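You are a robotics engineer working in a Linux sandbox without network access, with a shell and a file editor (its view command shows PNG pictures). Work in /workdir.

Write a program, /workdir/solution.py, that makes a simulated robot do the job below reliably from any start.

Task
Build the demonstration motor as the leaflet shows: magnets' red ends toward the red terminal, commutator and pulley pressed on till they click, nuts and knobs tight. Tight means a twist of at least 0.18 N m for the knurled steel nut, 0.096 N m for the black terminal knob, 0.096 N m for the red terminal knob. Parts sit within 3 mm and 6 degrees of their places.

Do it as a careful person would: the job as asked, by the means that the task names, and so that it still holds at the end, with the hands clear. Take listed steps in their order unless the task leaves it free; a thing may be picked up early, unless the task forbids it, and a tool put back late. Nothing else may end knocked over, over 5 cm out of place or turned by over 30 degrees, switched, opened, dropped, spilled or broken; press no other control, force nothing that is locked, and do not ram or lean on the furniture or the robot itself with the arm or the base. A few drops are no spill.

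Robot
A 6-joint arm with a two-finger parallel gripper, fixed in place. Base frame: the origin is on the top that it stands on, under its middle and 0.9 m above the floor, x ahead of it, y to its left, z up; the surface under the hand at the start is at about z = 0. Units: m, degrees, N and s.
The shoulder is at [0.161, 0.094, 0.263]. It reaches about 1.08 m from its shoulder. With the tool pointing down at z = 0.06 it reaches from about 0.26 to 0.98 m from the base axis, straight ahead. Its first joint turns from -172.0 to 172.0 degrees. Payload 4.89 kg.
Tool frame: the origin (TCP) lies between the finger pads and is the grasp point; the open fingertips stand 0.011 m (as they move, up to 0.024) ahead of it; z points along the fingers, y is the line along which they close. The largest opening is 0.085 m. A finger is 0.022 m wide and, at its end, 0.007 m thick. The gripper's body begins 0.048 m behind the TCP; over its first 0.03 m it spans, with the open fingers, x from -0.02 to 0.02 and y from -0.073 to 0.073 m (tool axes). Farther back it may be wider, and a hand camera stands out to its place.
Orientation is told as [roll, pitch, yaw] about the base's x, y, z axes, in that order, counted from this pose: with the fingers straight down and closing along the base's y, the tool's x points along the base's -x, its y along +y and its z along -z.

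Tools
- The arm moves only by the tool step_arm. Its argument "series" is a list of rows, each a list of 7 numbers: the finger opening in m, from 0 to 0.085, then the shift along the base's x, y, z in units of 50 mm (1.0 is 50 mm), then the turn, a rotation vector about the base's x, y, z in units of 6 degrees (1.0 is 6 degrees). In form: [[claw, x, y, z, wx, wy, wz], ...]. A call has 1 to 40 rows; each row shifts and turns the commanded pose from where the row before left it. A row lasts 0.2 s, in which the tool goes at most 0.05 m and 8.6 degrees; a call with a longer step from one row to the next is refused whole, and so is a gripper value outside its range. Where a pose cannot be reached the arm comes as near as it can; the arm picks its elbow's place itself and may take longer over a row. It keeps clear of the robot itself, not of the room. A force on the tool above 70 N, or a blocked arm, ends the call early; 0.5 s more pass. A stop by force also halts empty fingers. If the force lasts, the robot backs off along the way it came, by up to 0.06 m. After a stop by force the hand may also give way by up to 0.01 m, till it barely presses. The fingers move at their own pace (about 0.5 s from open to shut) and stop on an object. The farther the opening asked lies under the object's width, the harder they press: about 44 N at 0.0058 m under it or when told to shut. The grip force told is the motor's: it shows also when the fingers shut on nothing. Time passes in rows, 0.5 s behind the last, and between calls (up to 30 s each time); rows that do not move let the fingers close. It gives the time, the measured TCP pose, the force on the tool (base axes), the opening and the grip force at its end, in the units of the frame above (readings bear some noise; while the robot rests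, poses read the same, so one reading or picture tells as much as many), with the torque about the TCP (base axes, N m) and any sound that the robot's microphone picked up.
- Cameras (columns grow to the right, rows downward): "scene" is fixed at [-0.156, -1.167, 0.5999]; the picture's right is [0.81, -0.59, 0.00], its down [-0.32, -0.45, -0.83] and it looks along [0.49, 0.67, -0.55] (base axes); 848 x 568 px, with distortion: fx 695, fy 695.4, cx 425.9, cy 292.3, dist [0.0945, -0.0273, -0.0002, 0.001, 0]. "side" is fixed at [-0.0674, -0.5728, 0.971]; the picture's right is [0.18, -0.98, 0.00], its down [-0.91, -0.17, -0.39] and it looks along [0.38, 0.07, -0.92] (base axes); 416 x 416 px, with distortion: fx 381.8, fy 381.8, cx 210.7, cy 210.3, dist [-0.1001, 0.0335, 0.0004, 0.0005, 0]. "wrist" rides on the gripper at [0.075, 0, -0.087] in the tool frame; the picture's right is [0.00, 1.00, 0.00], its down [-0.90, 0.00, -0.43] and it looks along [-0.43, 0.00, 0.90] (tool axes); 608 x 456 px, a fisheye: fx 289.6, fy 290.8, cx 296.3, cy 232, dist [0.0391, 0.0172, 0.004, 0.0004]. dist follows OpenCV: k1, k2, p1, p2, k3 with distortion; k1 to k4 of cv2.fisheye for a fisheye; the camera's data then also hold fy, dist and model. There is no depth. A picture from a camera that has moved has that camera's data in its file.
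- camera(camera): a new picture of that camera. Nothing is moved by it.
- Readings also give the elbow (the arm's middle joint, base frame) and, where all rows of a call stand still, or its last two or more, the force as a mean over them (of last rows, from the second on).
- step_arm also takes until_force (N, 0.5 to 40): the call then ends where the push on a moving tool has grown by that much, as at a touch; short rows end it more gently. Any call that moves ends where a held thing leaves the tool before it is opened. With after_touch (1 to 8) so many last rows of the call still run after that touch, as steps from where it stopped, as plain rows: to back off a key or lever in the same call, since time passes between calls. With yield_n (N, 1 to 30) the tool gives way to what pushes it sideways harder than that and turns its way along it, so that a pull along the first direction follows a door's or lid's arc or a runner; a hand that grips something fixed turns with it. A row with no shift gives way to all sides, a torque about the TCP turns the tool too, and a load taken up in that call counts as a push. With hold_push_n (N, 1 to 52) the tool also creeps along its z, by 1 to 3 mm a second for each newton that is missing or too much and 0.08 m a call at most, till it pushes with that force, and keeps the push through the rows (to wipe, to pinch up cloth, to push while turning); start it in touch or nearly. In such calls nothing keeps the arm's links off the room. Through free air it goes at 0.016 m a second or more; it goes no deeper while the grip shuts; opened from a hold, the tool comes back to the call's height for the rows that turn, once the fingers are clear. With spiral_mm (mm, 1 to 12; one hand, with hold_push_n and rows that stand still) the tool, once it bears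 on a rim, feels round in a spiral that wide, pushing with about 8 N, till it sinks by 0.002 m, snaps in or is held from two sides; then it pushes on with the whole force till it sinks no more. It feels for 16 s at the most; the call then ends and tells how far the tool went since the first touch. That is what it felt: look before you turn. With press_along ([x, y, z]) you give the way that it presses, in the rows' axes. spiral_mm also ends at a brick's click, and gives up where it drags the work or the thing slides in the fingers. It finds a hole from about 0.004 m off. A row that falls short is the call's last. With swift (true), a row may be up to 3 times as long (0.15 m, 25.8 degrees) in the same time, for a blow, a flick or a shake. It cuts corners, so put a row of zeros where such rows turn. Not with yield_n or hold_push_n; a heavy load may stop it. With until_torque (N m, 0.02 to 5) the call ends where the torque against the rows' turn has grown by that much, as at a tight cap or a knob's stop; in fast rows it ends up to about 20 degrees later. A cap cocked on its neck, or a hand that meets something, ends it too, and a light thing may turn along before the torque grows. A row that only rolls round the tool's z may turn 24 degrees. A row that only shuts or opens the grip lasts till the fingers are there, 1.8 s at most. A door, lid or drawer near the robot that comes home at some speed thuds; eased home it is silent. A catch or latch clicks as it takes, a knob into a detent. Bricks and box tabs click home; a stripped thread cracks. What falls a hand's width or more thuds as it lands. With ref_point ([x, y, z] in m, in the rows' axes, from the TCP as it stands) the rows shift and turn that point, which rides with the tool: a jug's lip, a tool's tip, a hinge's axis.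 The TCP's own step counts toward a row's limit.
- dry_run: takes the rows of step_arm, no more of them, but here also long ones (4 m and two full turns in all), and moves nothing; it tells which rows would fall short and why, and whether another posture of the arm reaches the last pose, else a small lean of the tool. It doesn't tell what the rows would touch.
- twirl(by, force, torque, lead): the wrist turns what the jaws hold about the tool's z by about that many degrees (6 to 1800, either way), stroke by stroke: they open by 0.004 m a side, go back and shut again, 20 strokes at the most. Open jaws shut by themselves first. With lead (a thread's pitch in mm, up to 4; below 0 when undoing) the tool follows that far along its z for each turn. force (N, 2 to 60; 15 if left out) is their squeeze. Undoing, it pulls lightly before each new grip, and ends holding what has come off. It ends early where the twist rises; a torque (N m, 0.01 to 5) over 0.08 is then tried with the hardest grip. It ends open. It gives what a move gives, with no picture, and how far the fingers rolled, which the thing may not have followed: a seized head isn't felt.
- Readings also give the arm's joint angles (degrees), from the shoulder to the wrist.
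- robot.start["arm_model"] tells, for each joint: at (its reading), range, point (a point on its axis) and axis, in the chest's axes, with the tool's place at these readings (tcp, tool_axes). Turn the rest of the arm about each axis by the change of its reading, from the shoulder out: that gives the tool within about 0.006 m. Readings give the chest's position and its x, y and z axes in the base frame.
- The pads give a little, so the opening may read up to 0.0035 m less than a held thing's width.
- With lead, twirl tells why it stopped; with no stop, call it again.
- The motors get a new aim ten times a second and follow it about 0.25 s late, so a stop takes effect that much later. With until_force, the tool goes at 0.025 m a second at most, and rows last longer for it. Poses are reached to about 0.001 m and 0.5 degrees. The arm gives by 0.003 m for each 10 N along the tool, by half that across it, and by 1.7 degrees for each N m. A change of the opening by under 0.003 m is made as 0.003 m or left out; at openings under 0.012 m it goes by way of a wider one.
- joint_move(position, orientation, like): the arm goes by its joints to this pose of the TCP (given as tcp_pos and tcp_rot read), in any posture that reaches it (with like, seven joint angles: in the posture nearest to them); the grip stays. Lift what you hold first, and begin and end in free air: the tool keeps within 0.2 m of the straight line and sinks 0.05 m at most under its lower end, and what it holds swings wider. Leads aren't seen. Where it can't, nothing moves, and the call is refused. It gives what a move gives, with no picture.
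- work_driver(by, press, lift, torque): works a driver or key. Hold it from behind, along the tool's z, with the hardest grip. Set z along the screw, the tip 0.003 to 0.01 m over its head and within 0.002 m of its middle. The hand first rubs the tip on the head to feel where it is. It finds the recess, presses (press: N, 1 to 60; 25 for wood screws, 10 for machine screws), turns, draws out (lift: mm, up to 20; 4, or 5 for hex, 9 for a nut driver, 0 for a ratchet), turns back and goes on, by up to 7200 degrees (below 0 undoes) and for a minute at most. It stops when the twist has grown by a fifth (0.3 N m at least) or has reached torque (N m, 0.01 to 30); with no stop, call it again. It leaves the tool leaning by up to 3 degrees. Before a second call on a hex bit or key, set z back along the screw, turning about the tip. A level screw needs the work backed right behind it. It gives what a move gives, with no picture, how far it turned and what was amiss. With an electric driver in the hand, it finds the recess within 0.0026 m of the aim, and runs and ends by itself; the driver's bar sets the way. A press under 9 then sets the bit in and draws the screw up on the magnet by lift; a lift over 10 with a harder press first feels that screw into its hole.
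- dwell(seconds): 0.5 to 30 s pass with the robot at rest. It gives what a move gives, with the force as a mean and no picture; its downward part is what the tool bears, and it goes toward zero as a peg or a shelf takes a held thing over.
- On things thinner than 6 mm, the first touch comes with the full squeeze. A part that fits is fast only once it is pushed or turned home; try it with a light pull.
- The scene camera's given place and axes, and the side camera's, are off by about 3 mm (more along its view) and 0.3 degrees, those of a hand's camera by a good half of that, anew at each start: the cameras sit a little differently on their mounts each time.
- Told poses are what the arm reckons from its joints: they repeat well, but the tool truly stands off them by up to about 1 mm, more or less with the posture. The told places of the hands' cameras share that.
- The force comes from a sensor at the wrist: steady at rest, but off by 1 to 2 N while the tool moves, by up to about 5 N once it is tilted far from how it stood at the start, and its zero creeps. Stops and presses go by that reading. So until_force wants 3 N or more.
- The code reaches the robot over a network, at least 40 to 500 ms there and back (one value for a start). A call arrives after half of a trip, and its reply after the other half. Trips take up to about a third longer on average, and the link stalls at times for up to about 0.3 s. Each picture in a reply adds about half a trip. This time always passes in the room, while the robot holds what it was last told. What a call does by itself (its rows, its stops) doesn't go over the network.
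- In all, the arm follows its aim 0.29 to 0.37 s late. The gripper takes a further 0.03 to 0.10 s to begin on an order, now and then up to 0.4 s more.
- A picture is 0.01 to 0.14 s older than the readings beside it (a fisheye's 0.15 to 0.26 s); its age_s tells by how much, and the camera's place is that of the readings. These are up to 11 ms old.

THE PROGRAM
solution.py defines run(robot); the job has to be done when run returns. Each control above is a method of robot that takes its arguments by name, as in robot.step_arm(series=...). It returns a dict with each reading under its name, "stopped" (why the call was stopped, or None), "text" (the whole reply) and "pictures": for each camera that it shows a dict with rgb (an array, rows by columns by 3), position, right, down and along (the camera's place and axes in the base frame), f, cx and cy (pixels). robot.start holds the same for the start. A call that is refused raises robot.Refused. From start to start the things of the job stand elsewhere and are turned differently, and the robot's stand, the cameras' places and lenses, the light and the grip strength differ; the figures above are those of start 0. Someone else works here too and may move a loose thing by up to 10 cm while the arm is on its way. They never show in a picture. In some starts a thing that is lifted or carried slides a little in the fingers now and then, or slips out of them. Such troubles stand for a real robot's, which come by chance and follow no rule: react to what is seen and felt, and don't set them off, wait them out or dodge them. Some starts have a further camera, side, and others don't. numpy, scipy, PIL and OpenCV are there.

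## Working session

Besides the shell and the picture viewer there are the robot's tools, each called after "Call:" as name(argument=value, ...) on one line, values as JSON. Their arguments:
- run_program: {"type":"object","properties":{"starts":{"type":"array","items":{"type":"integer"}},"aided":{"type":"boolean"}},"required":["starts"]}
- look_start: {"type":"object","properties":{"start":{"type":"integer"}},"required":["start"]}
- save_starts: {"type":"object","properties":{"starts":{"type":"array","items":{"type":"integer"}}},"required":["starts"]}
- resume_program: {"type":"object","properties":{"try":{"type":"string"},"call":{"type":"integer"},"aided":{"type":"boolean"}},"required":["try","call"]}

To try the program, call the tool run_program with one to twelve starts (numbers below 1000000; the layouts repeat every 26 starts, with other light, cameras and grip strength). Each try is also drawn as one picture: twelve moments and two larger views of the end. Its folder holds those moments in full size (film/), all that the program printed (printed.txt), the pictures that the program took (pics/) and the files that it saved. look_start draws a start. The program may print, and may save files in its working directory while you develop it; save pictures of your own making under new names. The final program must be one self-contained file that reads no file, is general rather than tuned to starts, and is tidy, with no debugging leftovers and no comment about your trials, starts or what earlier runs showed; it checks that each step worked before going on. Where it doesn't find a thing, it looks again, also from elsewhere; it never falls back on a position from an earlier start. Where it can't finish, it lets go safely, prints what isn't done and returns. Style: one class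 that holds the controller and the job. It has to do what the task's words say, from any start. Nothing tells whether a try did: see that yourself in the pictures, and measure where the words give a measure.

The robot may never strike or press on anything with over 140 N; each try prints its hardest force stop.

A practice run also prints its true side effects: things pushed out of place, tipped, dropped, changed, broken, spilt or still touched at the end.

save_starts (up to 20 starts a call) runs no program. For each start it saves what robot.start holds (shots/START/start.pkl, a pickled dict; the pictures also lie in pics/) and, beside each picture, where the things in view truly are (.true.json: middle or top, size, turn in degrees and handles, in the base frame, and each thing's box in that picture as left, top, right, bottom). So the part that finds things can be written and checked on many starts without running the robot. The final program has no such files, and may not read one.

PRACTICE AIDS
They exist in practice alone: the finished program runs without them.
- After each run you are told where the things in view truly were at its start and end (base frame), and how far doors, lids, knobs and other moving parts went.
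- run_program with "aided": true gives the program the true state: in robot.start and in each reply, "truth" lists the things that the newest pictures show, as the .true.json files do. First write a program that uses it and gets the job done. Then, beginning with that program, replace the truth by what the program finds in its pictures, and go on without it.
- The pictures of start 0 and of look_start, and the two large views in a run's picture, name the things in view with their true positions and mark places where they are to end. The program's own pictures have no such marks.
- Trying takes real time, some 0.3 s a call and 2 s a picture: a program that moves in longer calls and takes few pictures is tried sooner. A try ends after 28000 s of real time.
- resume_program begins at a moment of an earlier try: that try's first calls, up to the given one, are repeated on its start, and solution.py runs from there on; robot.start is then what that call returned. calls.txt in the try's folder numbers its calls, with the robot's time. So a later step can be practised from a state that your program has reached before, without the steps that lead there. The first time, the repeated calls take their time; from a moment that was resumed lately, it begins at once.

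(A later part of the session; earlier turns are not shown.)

View /tmp/m0.png

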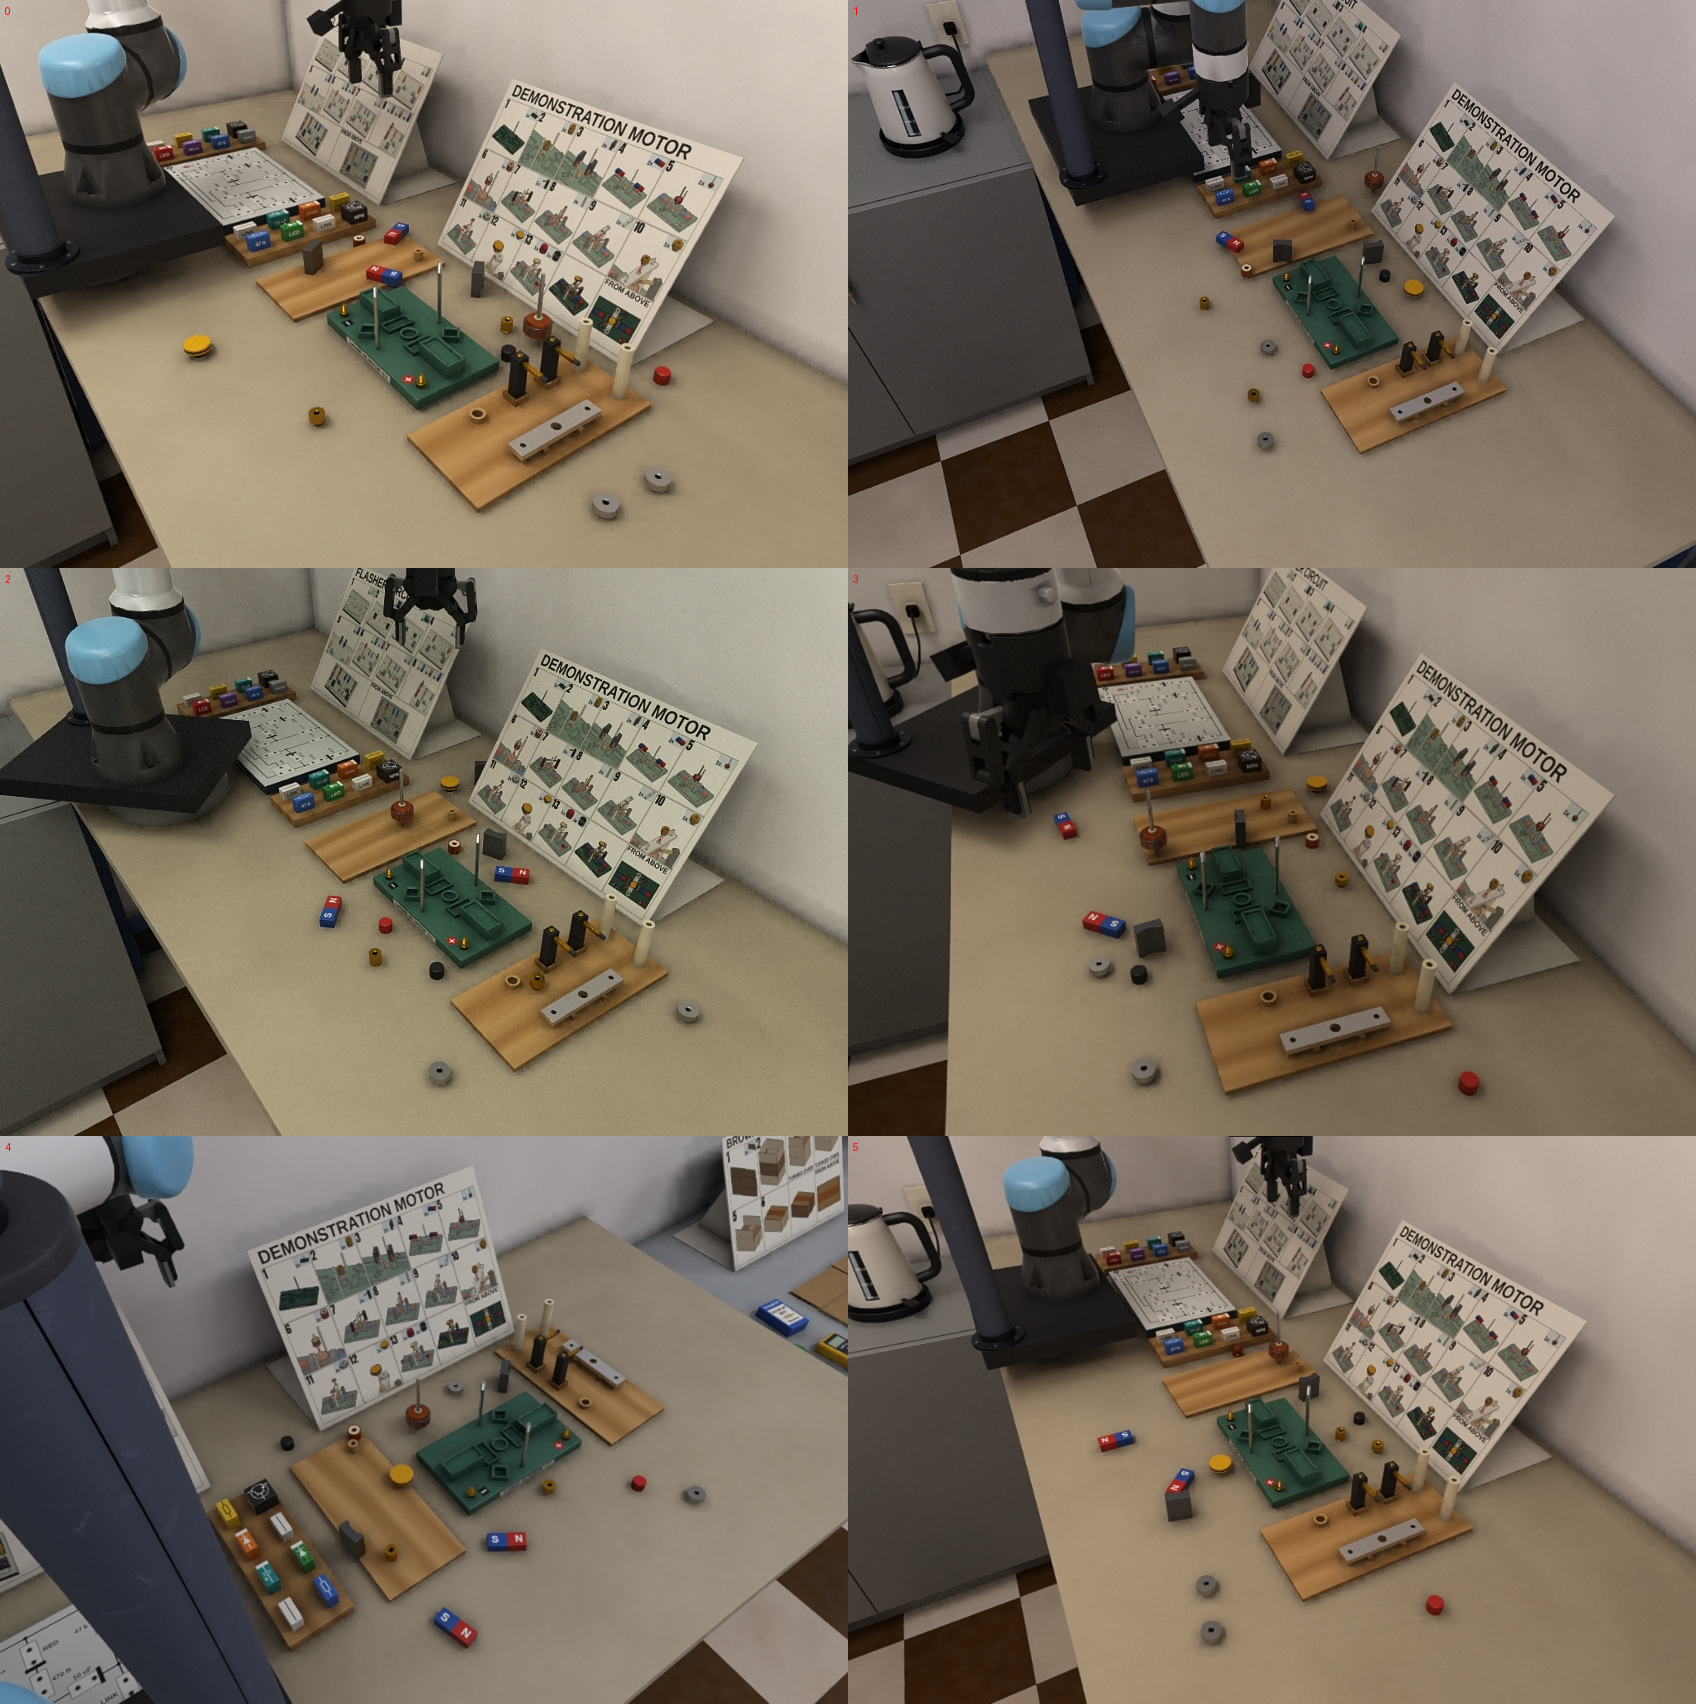

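View /tmp/m6.png

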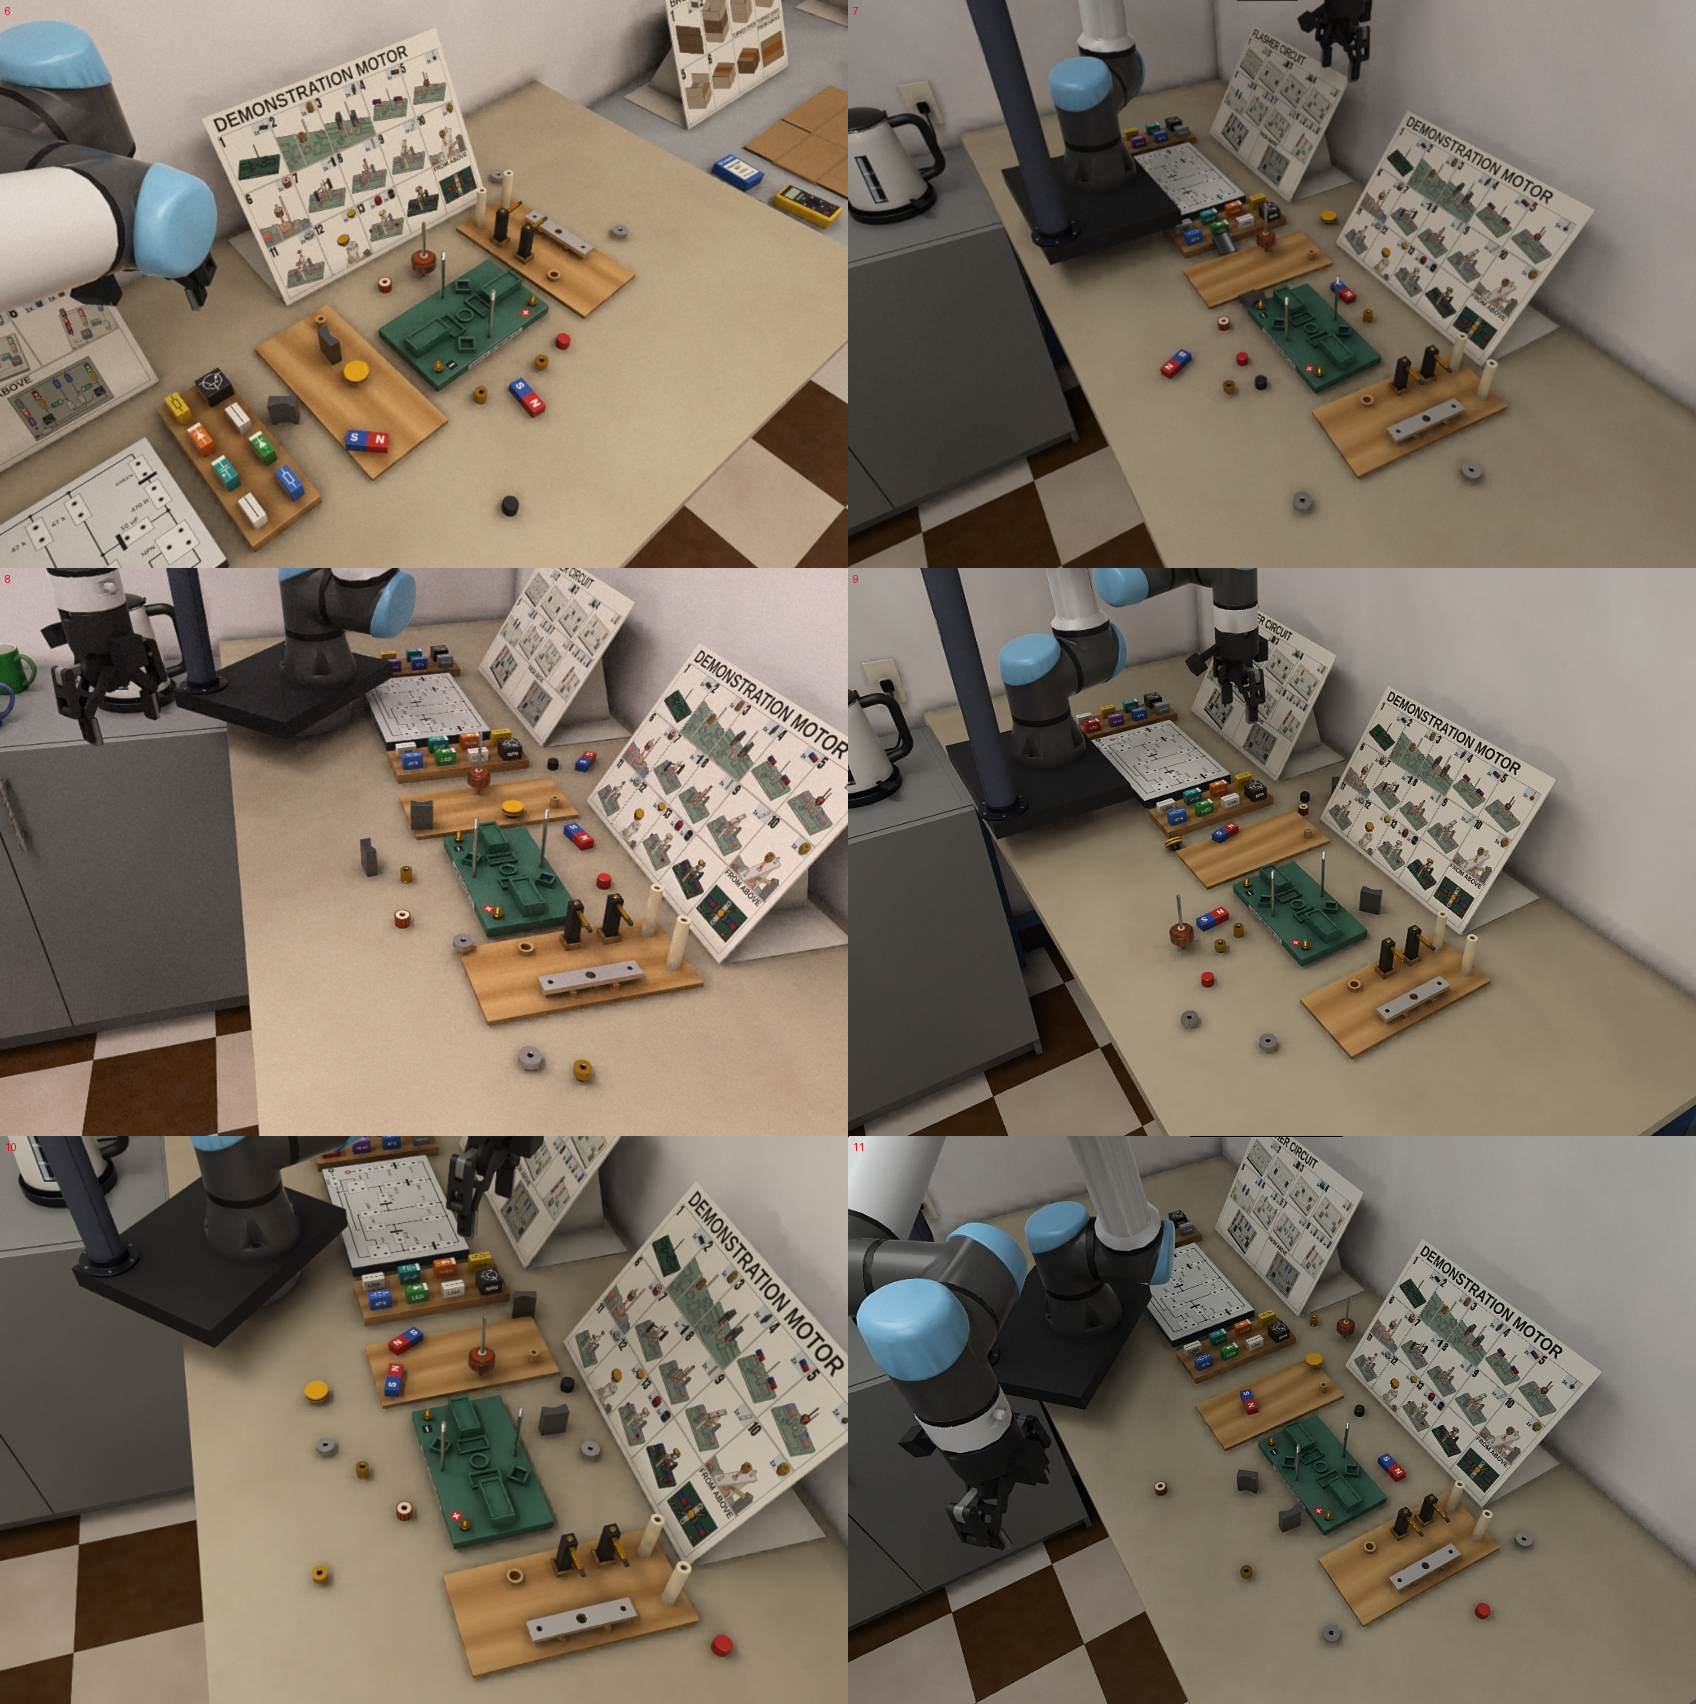

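View /tmp/m12.png

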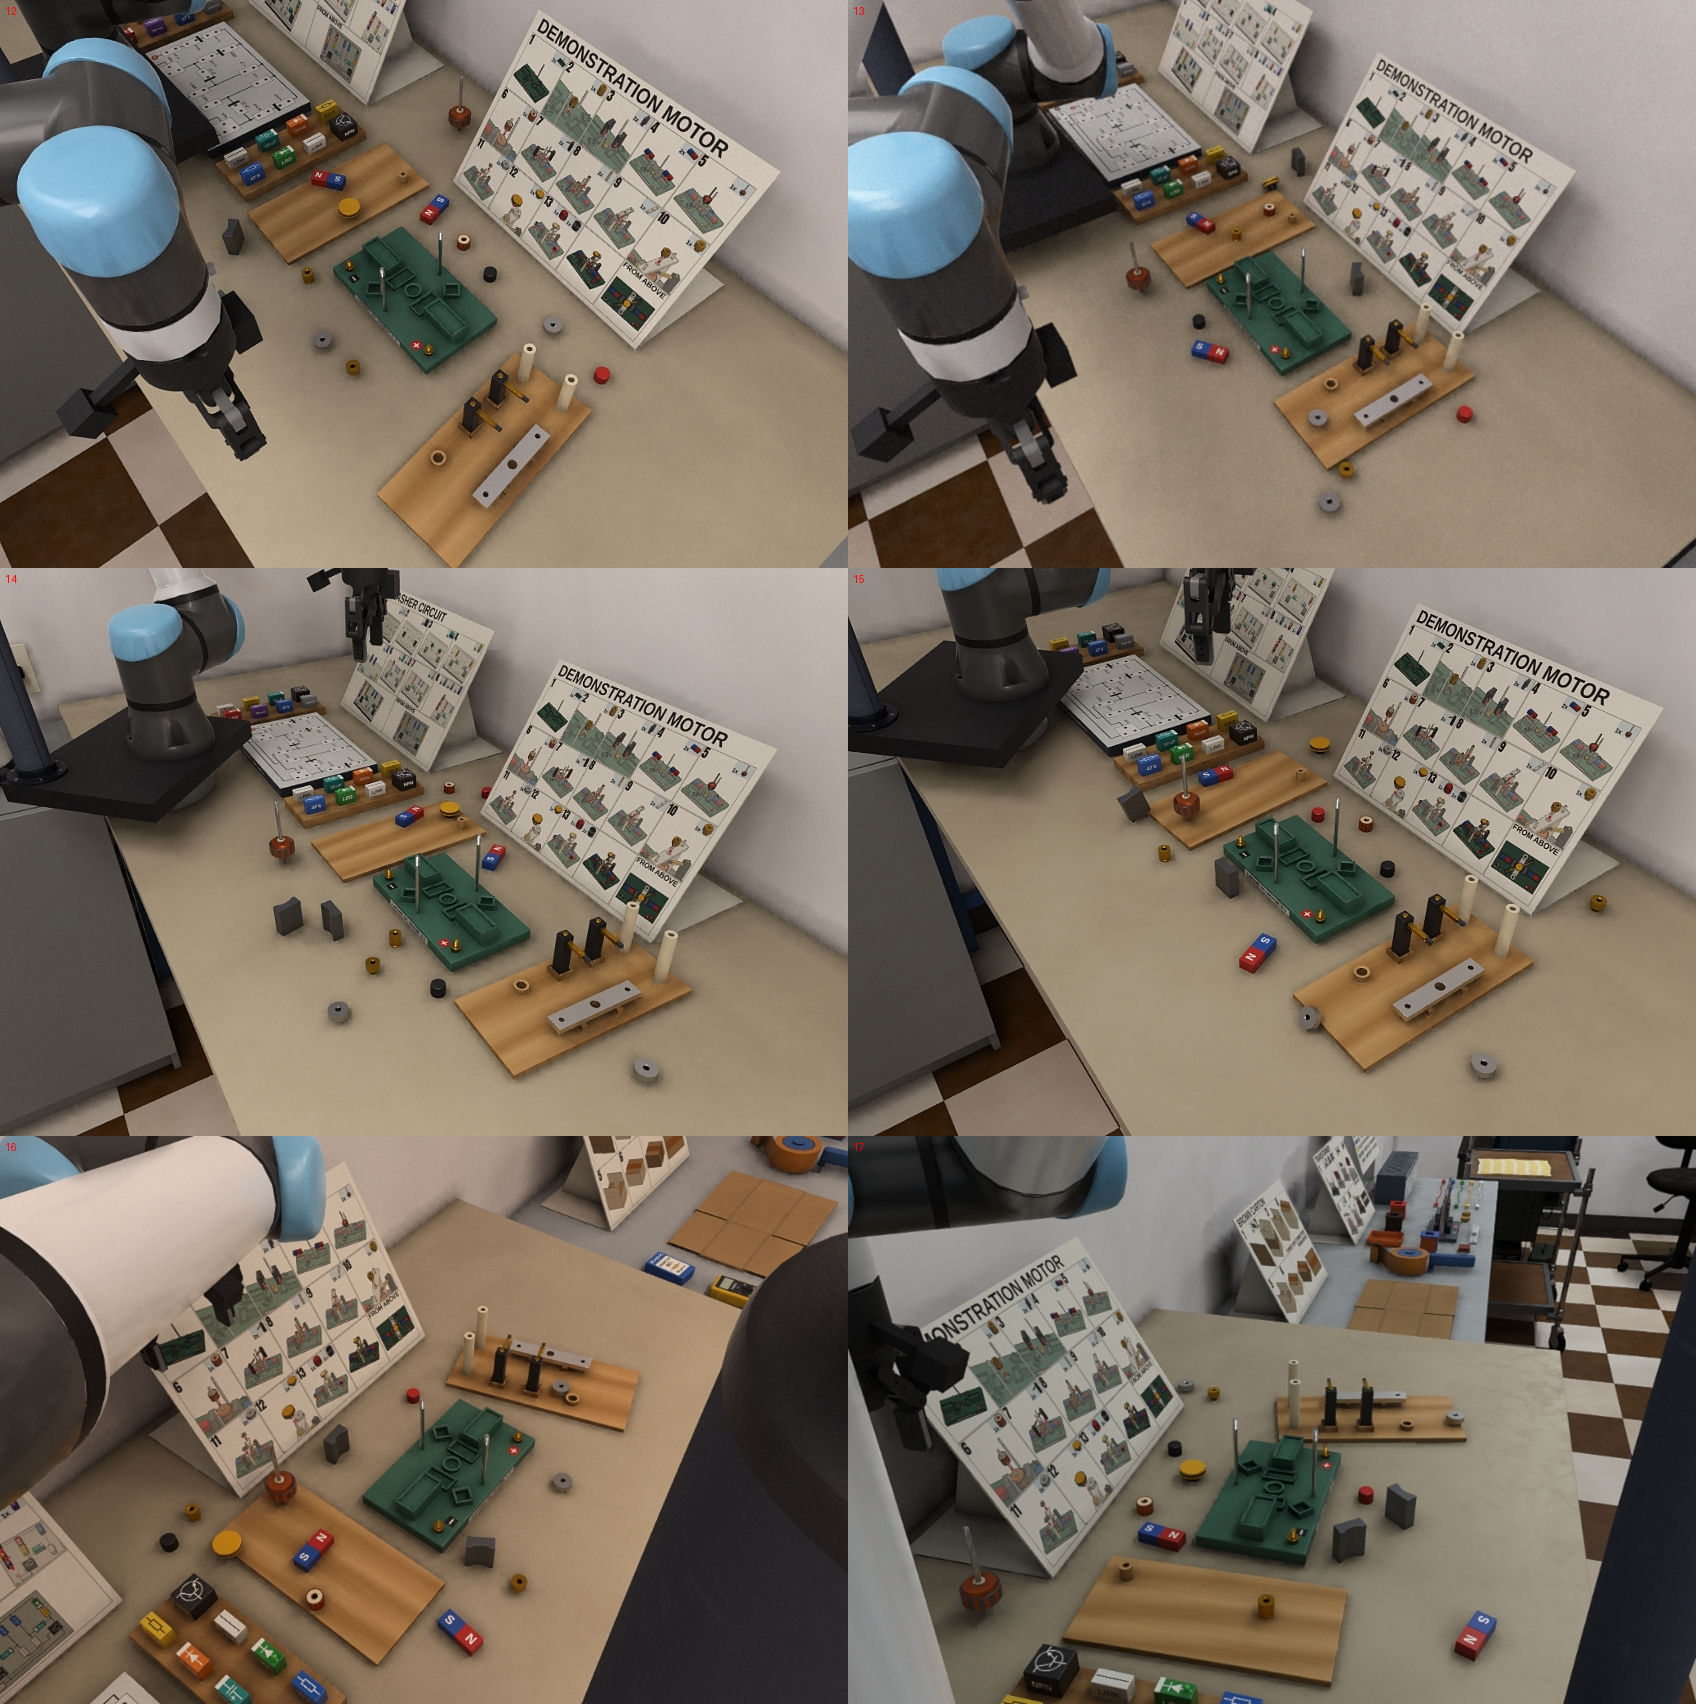

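View /tmp/m18.png

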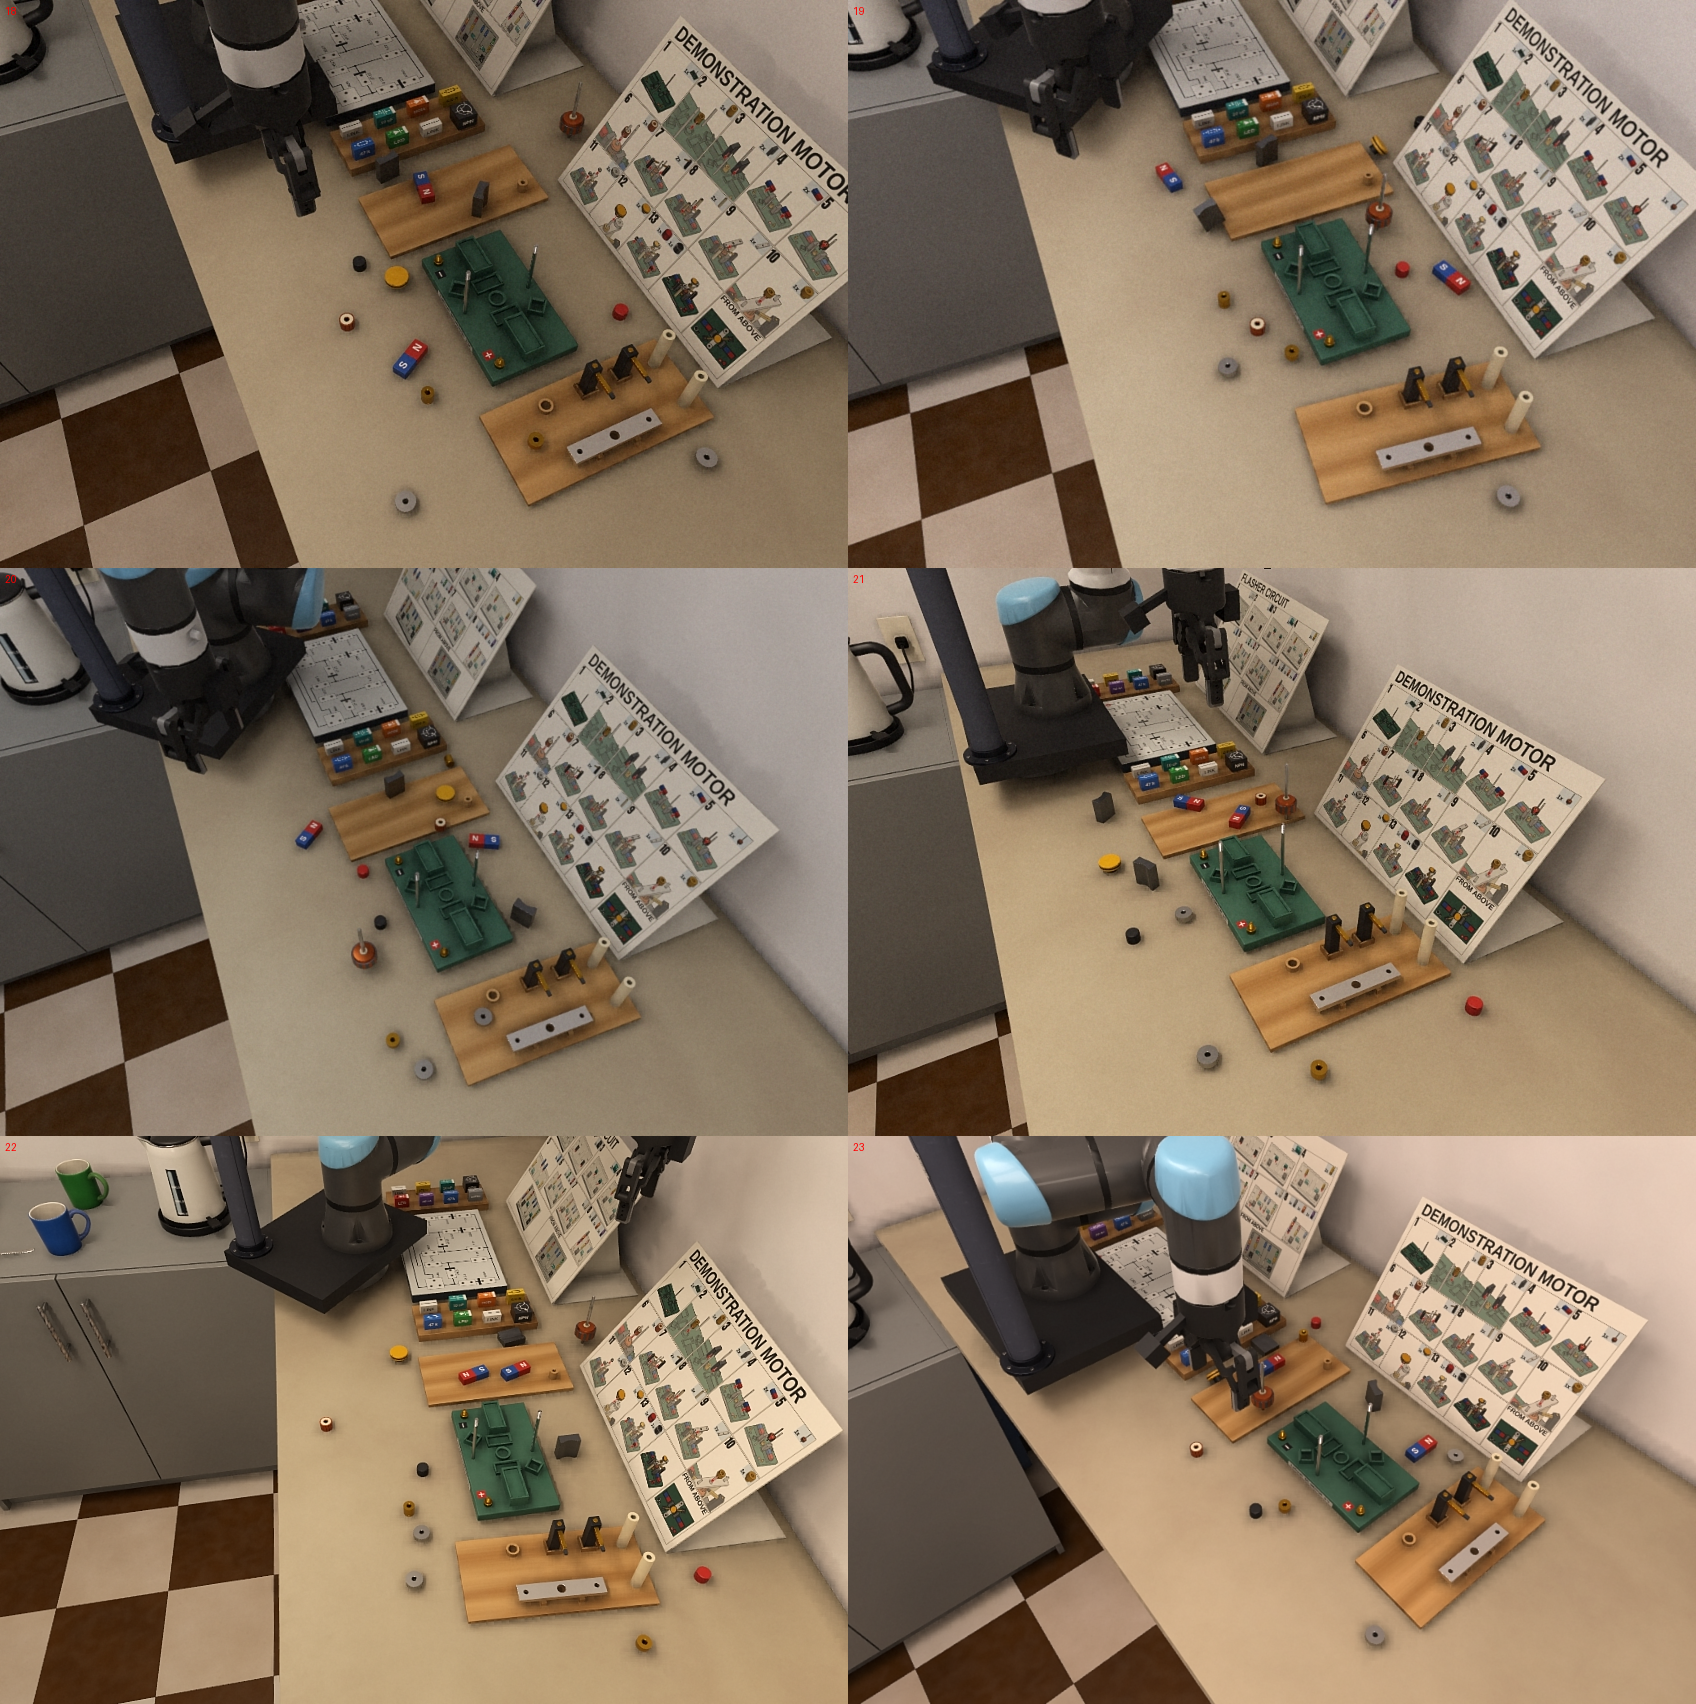

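```bash
cd /workdir; python3 - <<'E'
import pickle, json, numpy as np, glob, collections
allsz=collections.defaultdict(list)
for s in range(26):
    T={}
    for f in glob.glob(f'shots/{s}/pics/*.true.json'):
        for t in json.load(open(f))['things']:
            T[(t['name'],tuple(t['centre']))]=t
    c=collections.Counter(k[0] for k in T)
    br=[t for t in T.values() if t['name']=='bearing bridge']
    print(s,len(T),[(b['centre'],b['yaw']) for b in br], 'z0',min(t['foot_top_z'][0] for t in T.values()), 'tilts',[(t['name'],t['tilt']) for t in T.values() if t['tilt']], 'maxr %.2f'%max(np.hypot(*t['centre'][:2]) for t in T.values()), 'minr %.2f'%min(np.hypot(*t['centre'][:2]) for t in T.values()))
    for t in T.values(): allsz[t['name']].append(tuple(t['size']))
for k,v in allsz.items(): print(k,collections.Counter(v))
E
```

```text
0 16 [([0.317, -0.775, 0.022], -90.0)] z0 0.0 tilts [] maxr 0.96 minr 0.38
1 16 [([0.267, -0.875, 0.022], -90.0)] z0 0.0 tilts [('bar magnet', 15)] maxr 0.95 minr 0.41
2 16 [([0.411, 0.769, 0.022], 44.0)] z0 0.0 tilts [] maxr 0.99 minr 0.46
3 16 [([0.772, -0.324, 0.022], -45.0)] z0 0.0 tilts [] maxr 0.88 minr 0.25
4 16 [([0.281, -0.927, 0.022], -88.0)] z0 0.0 tilts [] maxr 1.00 minr 0.44
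5 16 [([0.317, -0.825, 0.022], -90.0)] z0 -0.004 tilts [('copper commutator', 90)] maxr 0.93 minr 0.43
6 16 [([0.837, -0.463, 0.022], -42.0)] z0 0.0 tilts [] maxr 1.07 minr 0.46
7 16 [([0.271, -0.83, 0.022], -94.0)] z0 0.0 tilts [('pole shoe', 61), ('pole shoe', 60)] maxr 0.96 minr 0.34
8 16 [([0.826, -0.462, 0.022], -45.0)] z0 0.0 tilts [] maxr 1.05 minr 0.50
9 16 [([0.313, -0.902, 0.022], -89.0)] z0 0.0 tilts [] maxr 0.99 minr 0.46
10 16 [([0.783, -0.316, 0.022], -45.0)] z0 0.0 tilts [] maxr 0.89 minr 0.36
11 16 [([0.811, -0.362, 0.022], -46.0)] z0 0.0 tilts [] maxr 1.00 minr 0.44
12 16 [([0.161, -0.916, 0.022], -82.0)] z0 0.0 tilts [] maxr 0.94 minr 0.37
13 16 [([0.317, -0.775, 0.022], -90.0)] z0 0.0 tilts [] maxr 0.88 minr 0.37
14 16 [([0.863, -0.403, 0.022], -47.0)] z0 0.0 tilts [] maxr 1.04 minr 0.39
15 16 [([0.83, -0.505, 0.022], -44.0)] z0 -0.002 tilts [('pole shoe', 17), ('knurled steel nut', 56)] maxr 1.08 minr 0.42
16 16 [([0.288, -0.902, 0.022], -74.0)] z0 0.0 tilts [] maxr 0.95 minr 0.45
17 16 [([0.158, -0.908, 0.022], -74.0)] z0 0.0 tilts [] maxr 1.01 minr 0.45
18 16 [([0.267, -0.875, 0.022], -90.0)] z0 0.0 tilts [] maxr 1.01 minr 0.37
19 16 [([0.842, -0.512, 0.022], -51.0)] z0 0.0 tilts [('pole shoe', 17)] maxr 1.08 minr 0.37
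20 16 [([0.859, -0.47, 0.022], -48.0)] z0 -0.004 tilts [('bearing cup', 91)] maxr 1.02 minr 0.45
21 16 [([0.267, -0.875, 0.022], -90.0)] z0 0.0 tilts [] maxr 0.97 minr 0.32
22 16 [([0.806, -0.445, 0.022], -48.0)] z0 0.0 tilts [('pole shoe', 90)] maxr 1.03 minr 0.46
23 16 [([0.267, -0.875, 0.022], -90.0)] z0 0.0 tilts [('pole shoe', 90)] maxr 0.95 minr 0.45
24 16 [([0.836, -0.46, 0.022], -42.0)] z0 0.0 tilts [] maxr 1.09 minr 0.48
25 16 [([0.267, -0.875, 0.022], -90.0)] z0 0.0 tilts [] maxr 1.00 minr 0.40
bearing cup Counter({(0.018, 0.018, 0.02): 26})
wound rotor Counter({(0.04, 0.04, 0.118): 26})
pole shoe Counter({(0.016, 0.036, 0.046): 52})
bar magnet Counter({(0.055, 0.022, 0.016): 52})
brush holder Counter({(0.054, 0.016, 0.068): 52})
bridge pillar Counter({(0.016, 0.015, 0.078): 52})
bearing bridge Counter({(0.024, 0.128, 0.008): 26})
flanged bush Counter({(0.02, 0.019, 0.018): 26})
copper commutator Counter({(0.022, 0.021, 0.016): 26})
knurled steel nut Counter({(0.026, 0.025, 0.013): 52})
black terminal knob Counter({(0.02, 0.02, 0.017): 26})
```

Call:
look_start(start=7)

```text
time: 0.0
tcp_pos: [0.5164, -0.2308, 0.3188]
tcp_rot: [-0.1, 0.0, 0.0]
force: [0.0, 0.0, 0.0]
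torque: [0.0, 0.0, 0.0]
width: 0.0851
grasp_force: 0.1
joint angles: [-41.9, 3.0, 0.0, 105.9, 109.0, 90.1, -42.0]
elbow: [0.0809, -0.01, 0.687]
chest position: [0.0001, -0.0, 0.2631]
chest axes: [[1.0, -0.0004, 0.0], [0.0004, 1.0, 0.0], [0.0, 0.0, 1.0]]
pictures: runs/003_start7/pics/000_scene.png, runs/003_start7/pics/000_wrist.png, runs/003_start7/pics/000_side.png
```

```bash
cd /workdir; python3 - <<'E'
import pickle, json, numpy as np, glob, collections
for s in range(26):
    T={}
    for f in glob.glob(f'shots/{s}/pics/*.true.json'):
        for t in json.load(open(f))['things']:
            T[(t['name'],tuple(t['centre']))]=t
    for t in T.values():
        if t['tilt'] or np.hypot(*t['centre'][:2])>0.97 or np.hypot(*t['centre'][:2])<0.34 or t['foot_top_z'][0] not in (0,0.009,0.018): print(s,t['name'],t['centre'],t['yaw'],t['tilt'],t['foot_top_z'],'r=%.3f'%np.hypot(*t['centre'][:2]), [k for k in t if k not in ('name','centre','size','yaw','tilt','foot_top_z','box')])
E
```

```text
1 bar magnet [0.325, -0.341, 0.016] 75.0 15 [0.0, 0.031] r=0.471 []
2 knurled steel nut [0.402, 0.904, 0.007] 80.0 0 [0.0, 0.013] r=0.989 []
3 bar magnet [0.219, -0.121, 0.008] -36.0 0 [0.0, 0.016] r=0.250 []
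4 bridge pillar [0.395, -0.918, 0.048] -88.0 0 [0.009, 0.087] r=0.999 []
5 copper commutator [0.341, -0.264, 0.01] -30.0 90 [-0.004, 0.025] r=0.431 []
6 bridge pillar [0.911, -0.374, 0.048] -42.0 0 [0.009, 0.087] r=0.985 []
6 knurled steel nut [0.863, -0.57, 0.007] 152.0 0 [0.0, 0.013] r=1.034 []
6 knurled steel nut [1.002, -0.362, 0.007] -19.0 0 [0.0, 0.013] r=1.065 []
7 pole shoe [0.22, -0.264, 0.018] 89.0 61 [0.0, 0.036] r=0.344 []
7 pole shoe [0.186, -0.442, 0.019] 91.0 60 [0.0, 0.037] r=0.480 []
8 bridge pillar [0.903, -0.377, 0.048] -45.0 0 [0.009, 0.087] r=0.979 []
8 flanged bush [0.868, -0.592, 0.009] 118.0 0 [0.0, 0.018] r=1.051 []
8 knurled steel nut [0.811, -0.604, 0.007] 35.0 0 [0.0, 0.013] r=1.011 []
9 bridge pillar [0.427, -0.894, 0.048] -89.0 0 [0.009, 0.087] r=0.991 []
11 knurled steel nut [0.967, -0.262, 0.007] 168.0 0 [0.0, 0.013] r=1.002 []
14 bridge pillar [0.943, -0.321, 0.048] -47.0 0 [0.009, 0.087] r=0.996 []
14 knurled steel nut [0.923, -0.474, 0.007] 20.0 0 [0.0, 0.013] r=1.038 []
15 pole shoe [0.356, -0.215, 0.027] -41.0 17 [0.0, 0.055] r=0.416 []
15 bridge pillar [0.907, -0.42, 0.048] -44.0 0 [0.009, 0.087] r=1.000 []
15 bearing bridge [0.83, -0.505, 0.022] -44.0 0 [0.018, 0.026] r=0.972 []
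15 flanged bush [1.038, -0.303, 0.009] 20.0 0 [0.0, 0.018] r=1.081 []
15 knurled steel nut [0.685, -0.568, 0.012] -46.0 56 [-0.002, 0.026] r=0.890 []
15 knurled steel nut [0.879, -0.596, 0.007] 1.0 0 [0.0, 0.013] r=1.062 []
17 knurled steel nut [0.456, -0.896, 0.007] 135.0 0 [0.0, 0.013] r=1.005 []
18 knurled steel nut [0.361, -0.945, 0.007] 93.0 0 [0.0, 0.013] r=1.012 []
19 pole shoe [0.42, -0.268, 0.027] 143.0 17 [0.0, 0.055] r=0.498 []
19 bridge pillar [0.928, -0.436, 0.048] -51.0 0 [0.009, 0.087] r=1.025 []
19 bearing bridge [0.842, -0.512, 0.022] -51.0 0 [0.018, 0.026] r=0.985 []
19 knurled steel nut [0.945, -0.528, 0.007] -6.0 0 [0.0, 0.013] r=1.083 []
20 bearing cup [0.535, -0.004, 0.009] 36.0 91 [-0.004, 0.022] r=0.535 []
20 bridge pillar [0.941, -0.389, 0.048] -48.0 0 [0.009, 0.087] r=1.018 []
20 bearing bridge [0.859, -0.47, 0.022] -48.0 0 [0.018, 0.026] r=0.979 []
21 pole shoe [0.07, -0.31, 0.023] -52.0 0 [0.0, 0.046] r=0.318 []
22 pole shoe [0.456, 0.003, 0.008] 149.0 90 [0.0, 0.016] r=0.456 []
22 flanged bush [0.932, -0.443, 0.009] -158.0 0 [0.0, 0.018] r=1.032 []
23 pole shoe [0.312, -0.318, 0.008] -4.0 90 [0.0, 0.016] r=0.445 []
24 bridge pillar [0.91, -0.371, 0.048] -42.0 0 [0.009, 0.087] r=0.983 []
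24 black terminal knob [1.006, -0.423, 0.009] -15.0 0 [0.0, 0.017] r=1.091 []
24 knurled steel nut [0.909, -0.505, 0.007] -175.0 0 [0.0, 0.013] r=1.040 []
25 flanged bush [0.247, -0.971, 0.009] -13.0 0 [0.0, 0.018] r=1.002 []
25 knurled steel nut [0.179, -0.976, 0.007] -109.0 0 [0.0, 0.013] r=0.992 []
```

View /workdir/runs/003_start7/pics/000_scene.png

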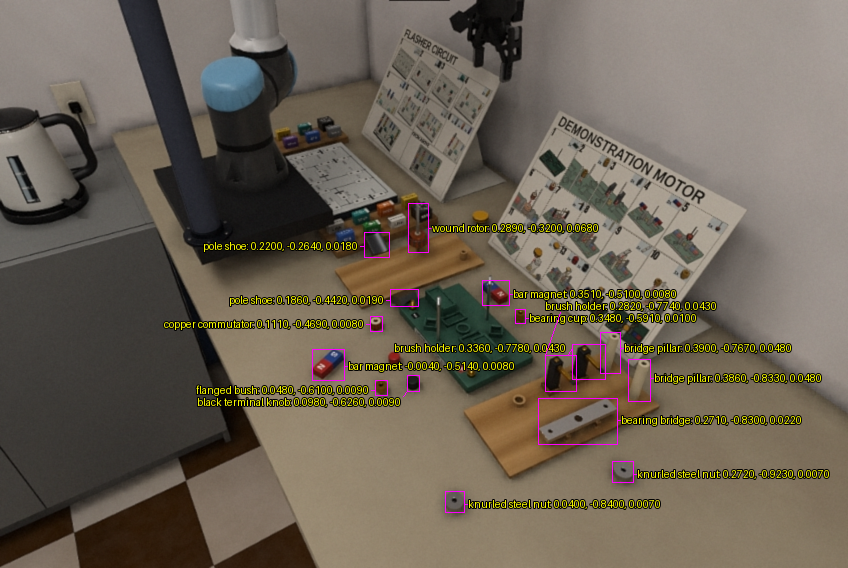

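```bash
cd /workdir; cat > solution.py <<'E'
import numpy as np, time, os, sys
from scipy.spatial.transform import Rotation as Ro
def run(robot):
    print([a for a in dir(robot) if not a.startswith('_')])
    print(robot.start.keys())
    print(robot.start.get('truth'))
    cur=dict(p=np.array(robot.start['tcp_pos']),R=Ro.from_euler('xyz',robot.start['tcp_rot'],degrees=True))
    def go(p,rot,w=0.085):
        p=np.array(p,float); R=Ro.from_euler('xyz',rot,degrees=True)
        d=p-cur['p']; rv=(R*cur['R'].inv()).as_rotvec(degrees=True)
        n=int(max(1,np.ceil(np.linalg.norm(d)/0.04),np.ceil(np.linalg.norm(rv)/8)))
        t=time.time()
        r=robot.step_arm(series=[[w,*(d/n/0.05),*(rv/n/6)]]*n)
        cur['p']=p;cur['R']=R
        print('GO',p,rot,time.time()-t,list(r['pictures']),'\n',r['text'])
        return r
    def cam(c='wrist'):
        t=time.time(); r=robot.camera(camera=c); print('CAM',time.time()-t,r.keys(),r['text']); return r
    go([0.31,-0.5,0.27],[0,0,0]); r=cam()
    print(r.get('truth'))
    print(robot.dry_run(series=[[0.085,14,0,-4,0,0,0],[0.085,0,-4,0,0,0,0]]))
    go([0.31,-0.5,0.16],[0,0,0]); cam()
    go([0.26,-0.5,0.15],[0,0,0]); cam()
    go([0.31,-0.5,0.16],[0,0,-90]); cam()
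    go([0.31,-0.5,0.16],[0,0,-180]); cam()
    go([0.31,-0.5,0.16],[0,0,-90]); 
    go([0.33,-0.74,0.16],[0,0,-90]); cam()
    go([0.33,-0.74,0.16],[0,0,0]); cam()
    go([0.33,-0.5,0.25],[0,0,0]);
    go([0.42,-0.42,0.2],[0,-35,0]); cam()
    go([0.42,-0.52,0.2],[0,-35,0]); cam()
    go([0.42,-0.62,0.2],[0,-35,0]); cam()
    go([0.40,-0.62,0.13],[0,-35,0]); cam()
    cam('scene');cam('side')
E
```

```text
(no output)
```

Call:
run_program(starts=[0], aided=true)

```text
start 0: the program ran to its end; ended at 37 s after 27 calls; force stops 0; side effects: none; picture: runs/004_start0/film.png
truly, at the start (base frame, m): bearing cup middle [0.419, -0.575, 0.01], turned 103.0 degrees; wound rotor middle [0.431, -0.624, 0.059], turned 177.0 degrees; pole shoe middle [0.451, -0.469, 0.023], turned 133.0 degrees; bar magnet middle [0.438, -0.261, 0.017], turned -151.0 degrees; brush holder middle [0.379, -0.718, 0.043], turned 90.0 degrees; bridge pillar middle [0.432, -0.704, 0.048], turned -90.0 degrees; pole shoe middle [0.268, -0.273, 0.032], turned -56.0 degrees; bar magnet middle [0.344, -0.366, 0.017], turned 119.0 degrees; brush holder middle [0.325, -0.718, 0.043], turned 90.0 degrees; bridge pillar middle [0.432, -0.77, 0.048], turned -90.0 degrees; bearing bridge middle [0.317, -0.775, 0.022], turned -90.0 degrees; flanged bush middle [0.105, -0.584, 0.009], turned -44.0 degrees; copper commutator middle [0.377, -0.234, 0.008], turned -118.0 degrees; knurled steel nut middle [0.289, -0.876, 0.007], turned -49.0 degrees; black terminal knob middle [0.379, -0.624, 0.009], turned -27.0 degrees; knurled steel nut middle [0.363, -0.885, 0.007], turned -80.0 degrees
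truly, at the end (base frame, m): bearing cup middle [0.419, -0.575, 0.01], turned 103.0 degrees; wound rotor middle [0.431, -0.624, 0.059], turned 177.0 degrees; pole shoe middle [0.451, -0.469, 0.023], turned 133.0 degrees; bar magnet middle [0.438, -0.261, 0.017], turned -151.0 degrees; brush holder middle [0.379, -0.718, 0.043], turned 90.0 degrees; bridge pillar middle [0.432, -0.704, 0.048], turned -90.0 degrees; pole shoe middle [0.268, -0.273, 0.032], turned -56.0 degrees; bar magnet middle [0.344, -0.366, 0.017], turned 119.0 degrees; brush holder middle [0.325, -0.718, 0.043], turned 90.0 degrees; bridge pillar middle [0.432, -0.77, 0.048], turned -90.0 degrees; bearing bridge middle [0.317, -0.775, 0.022], turned -90.0 degrees; flanged bush middle [0.105, -0.584, 0.009], turned -44.0 degrees; copper commutator middle [0.377, -0.234, 0.008], turned -118.0 degrees; knurled steel nut middle [0.289, -0.876, 0.007], turned -49.0 degrees; black terminal knob middle [0.379, -0.624, 0.009], turned -27.0 degrees; knurled steel nut middle [0.363, -0.885, 0.007], turned -80.0 degrees
 0.0001, 0.2629]
chest axes: [[1.0, 0.0001, 0.0], [-0.0001, 1.0, 0.0], [0.0, 0.0, 1.0]]
GO [ 0.42 -0.42  0.2 ] [0, -35, 0] 1.724877119064331 [] 
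 time: 29.4
tcp_pos: [0.4198, -0.4197, 0.2003]
tcp_rot: [-0.2, -34.7, 0.2]
force: [1.0, -3.5, 0.6]
torque: [0.39, 0.17, 0.32]
width: 0.0851
grasp_force: 0.0
joint angles: [-78.5, 12.9, 0.0, 125.3, 146.1, 56.1, -76.2]
elbow: [0.086, -0.0909, 0.6771]
joints allow a turn about the tool's z of: [250.0, -100.0]
chest position: [0.0001, 0.0001, 0.2629]
chest axes: [[1.0, 0.0, 0.0], [0.0, 1.0, 0.0], [0.0, 0.0, 1.0]]
CAM 1.7487998008728027 dict_keys(['stopped', 'text', 'taken', 'truth', 'pictures']) taken
GO [ 0.42 -0.52  0.2 ] [0, -35, 0] 1.7083101272583008 [] 
 time: 31.3
tcp_pos: [0.42, -0.5204, 0.2]
tcp_rot: [0.1, -34.8, 0.1]
force: [0.8, -2.1, 0.1]
torque: [0.24, 0.14, 0.2]
width: 0.0851
grasp_force: 0.0
joint angles: [-80.6, 22.7, 0.0, 110.3, 139.3, 55.6, -78.9]
elbow: [0.0939, -0.161, 0.6549]
joints allow a turn about the tool's z of: [250.0, -90.0]
chest position: [0.0001, 0.0001, 0.2629]
chest axes: [[1.0, 0.0, 0.0], [0.0, 1.0, 0.0], [0.0, 0.0, 1.0]]
CAM 1.8120572566986084 dict_keys(['stopped', 'text', 'taken', 'truth', 'pictures']) taken
GO [ 0.42 -0.62  0.2 ] [0, -35, 0] 1.4018504619598389 [] 
 time: 33.4
tcp_pos: [0.42, -0.6194, 0.1994]
tcp_rot: [0.1, -34.8, 0.1]
force: [1.0, -2.7, 0.1]
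torque: [0.31, 0.15, 0.26]
width: 0.0851
grasp_force: 0.0
joint angles: [-82.1, 32.6, 0.0, 93.6, 131.5, 55.5, -80.6]
elbow: [0.099, -0.226, 0.621]
joints allow a turn about the tool's z of: [250.0, -90.0]
chest position: [0.0001, 0.0001, 0.2629]
chest axes: [[1.0, -0.0001, 0.0], [0.0001, 1.0, 0.0], [0.0, 0.0, 1.0]]
CAM 1.6347332000732422 dict_keys(['stopped', 'text', 'taken', 'truth', 'pictures']) taken
GO [ 0.4  -0.62  0.13] [0, -35, 0] 1.2604286670684814 [] 
 time: 35.4
tcp_pos: [0.4003, -0.6199, 0.1299]
tcp_rot: [-0.1, -34.9, 0.1]
force: [1.1, -2.7, 0.1]
torque: [0.31, 0.14, 0.26]
width: 0.0851
grasp_force: 0.1
joint angles: [-83.8, 37.9, 0.0, 97.1, 139.4, 55.3, -82.6]
elbow: [0.095, -0.259, 0.5978]
joints allow a turn about the tool's z of: [250.0, -90.0]
chest position: [0.0001, 0.0001, 0.2629]
chest axes: [[1.0, 0.0, 0.0], [0.0, 1.0, 0.0], [0.0, 0.0, 1.0]]
CAM 2.1290061473846436 dict_keys(['stopped', 'text', 'taken', 'truth', 'pictures']) taken
CAM 1.6200623512268066 dict_keys(['stopped', 'text', 'taken', 'truth', 'pictures']) taken
CAM 0.8925504684448242 dict_keys(['stopped', 'text', 'taken', 'truth', 'pictures']) taken
```

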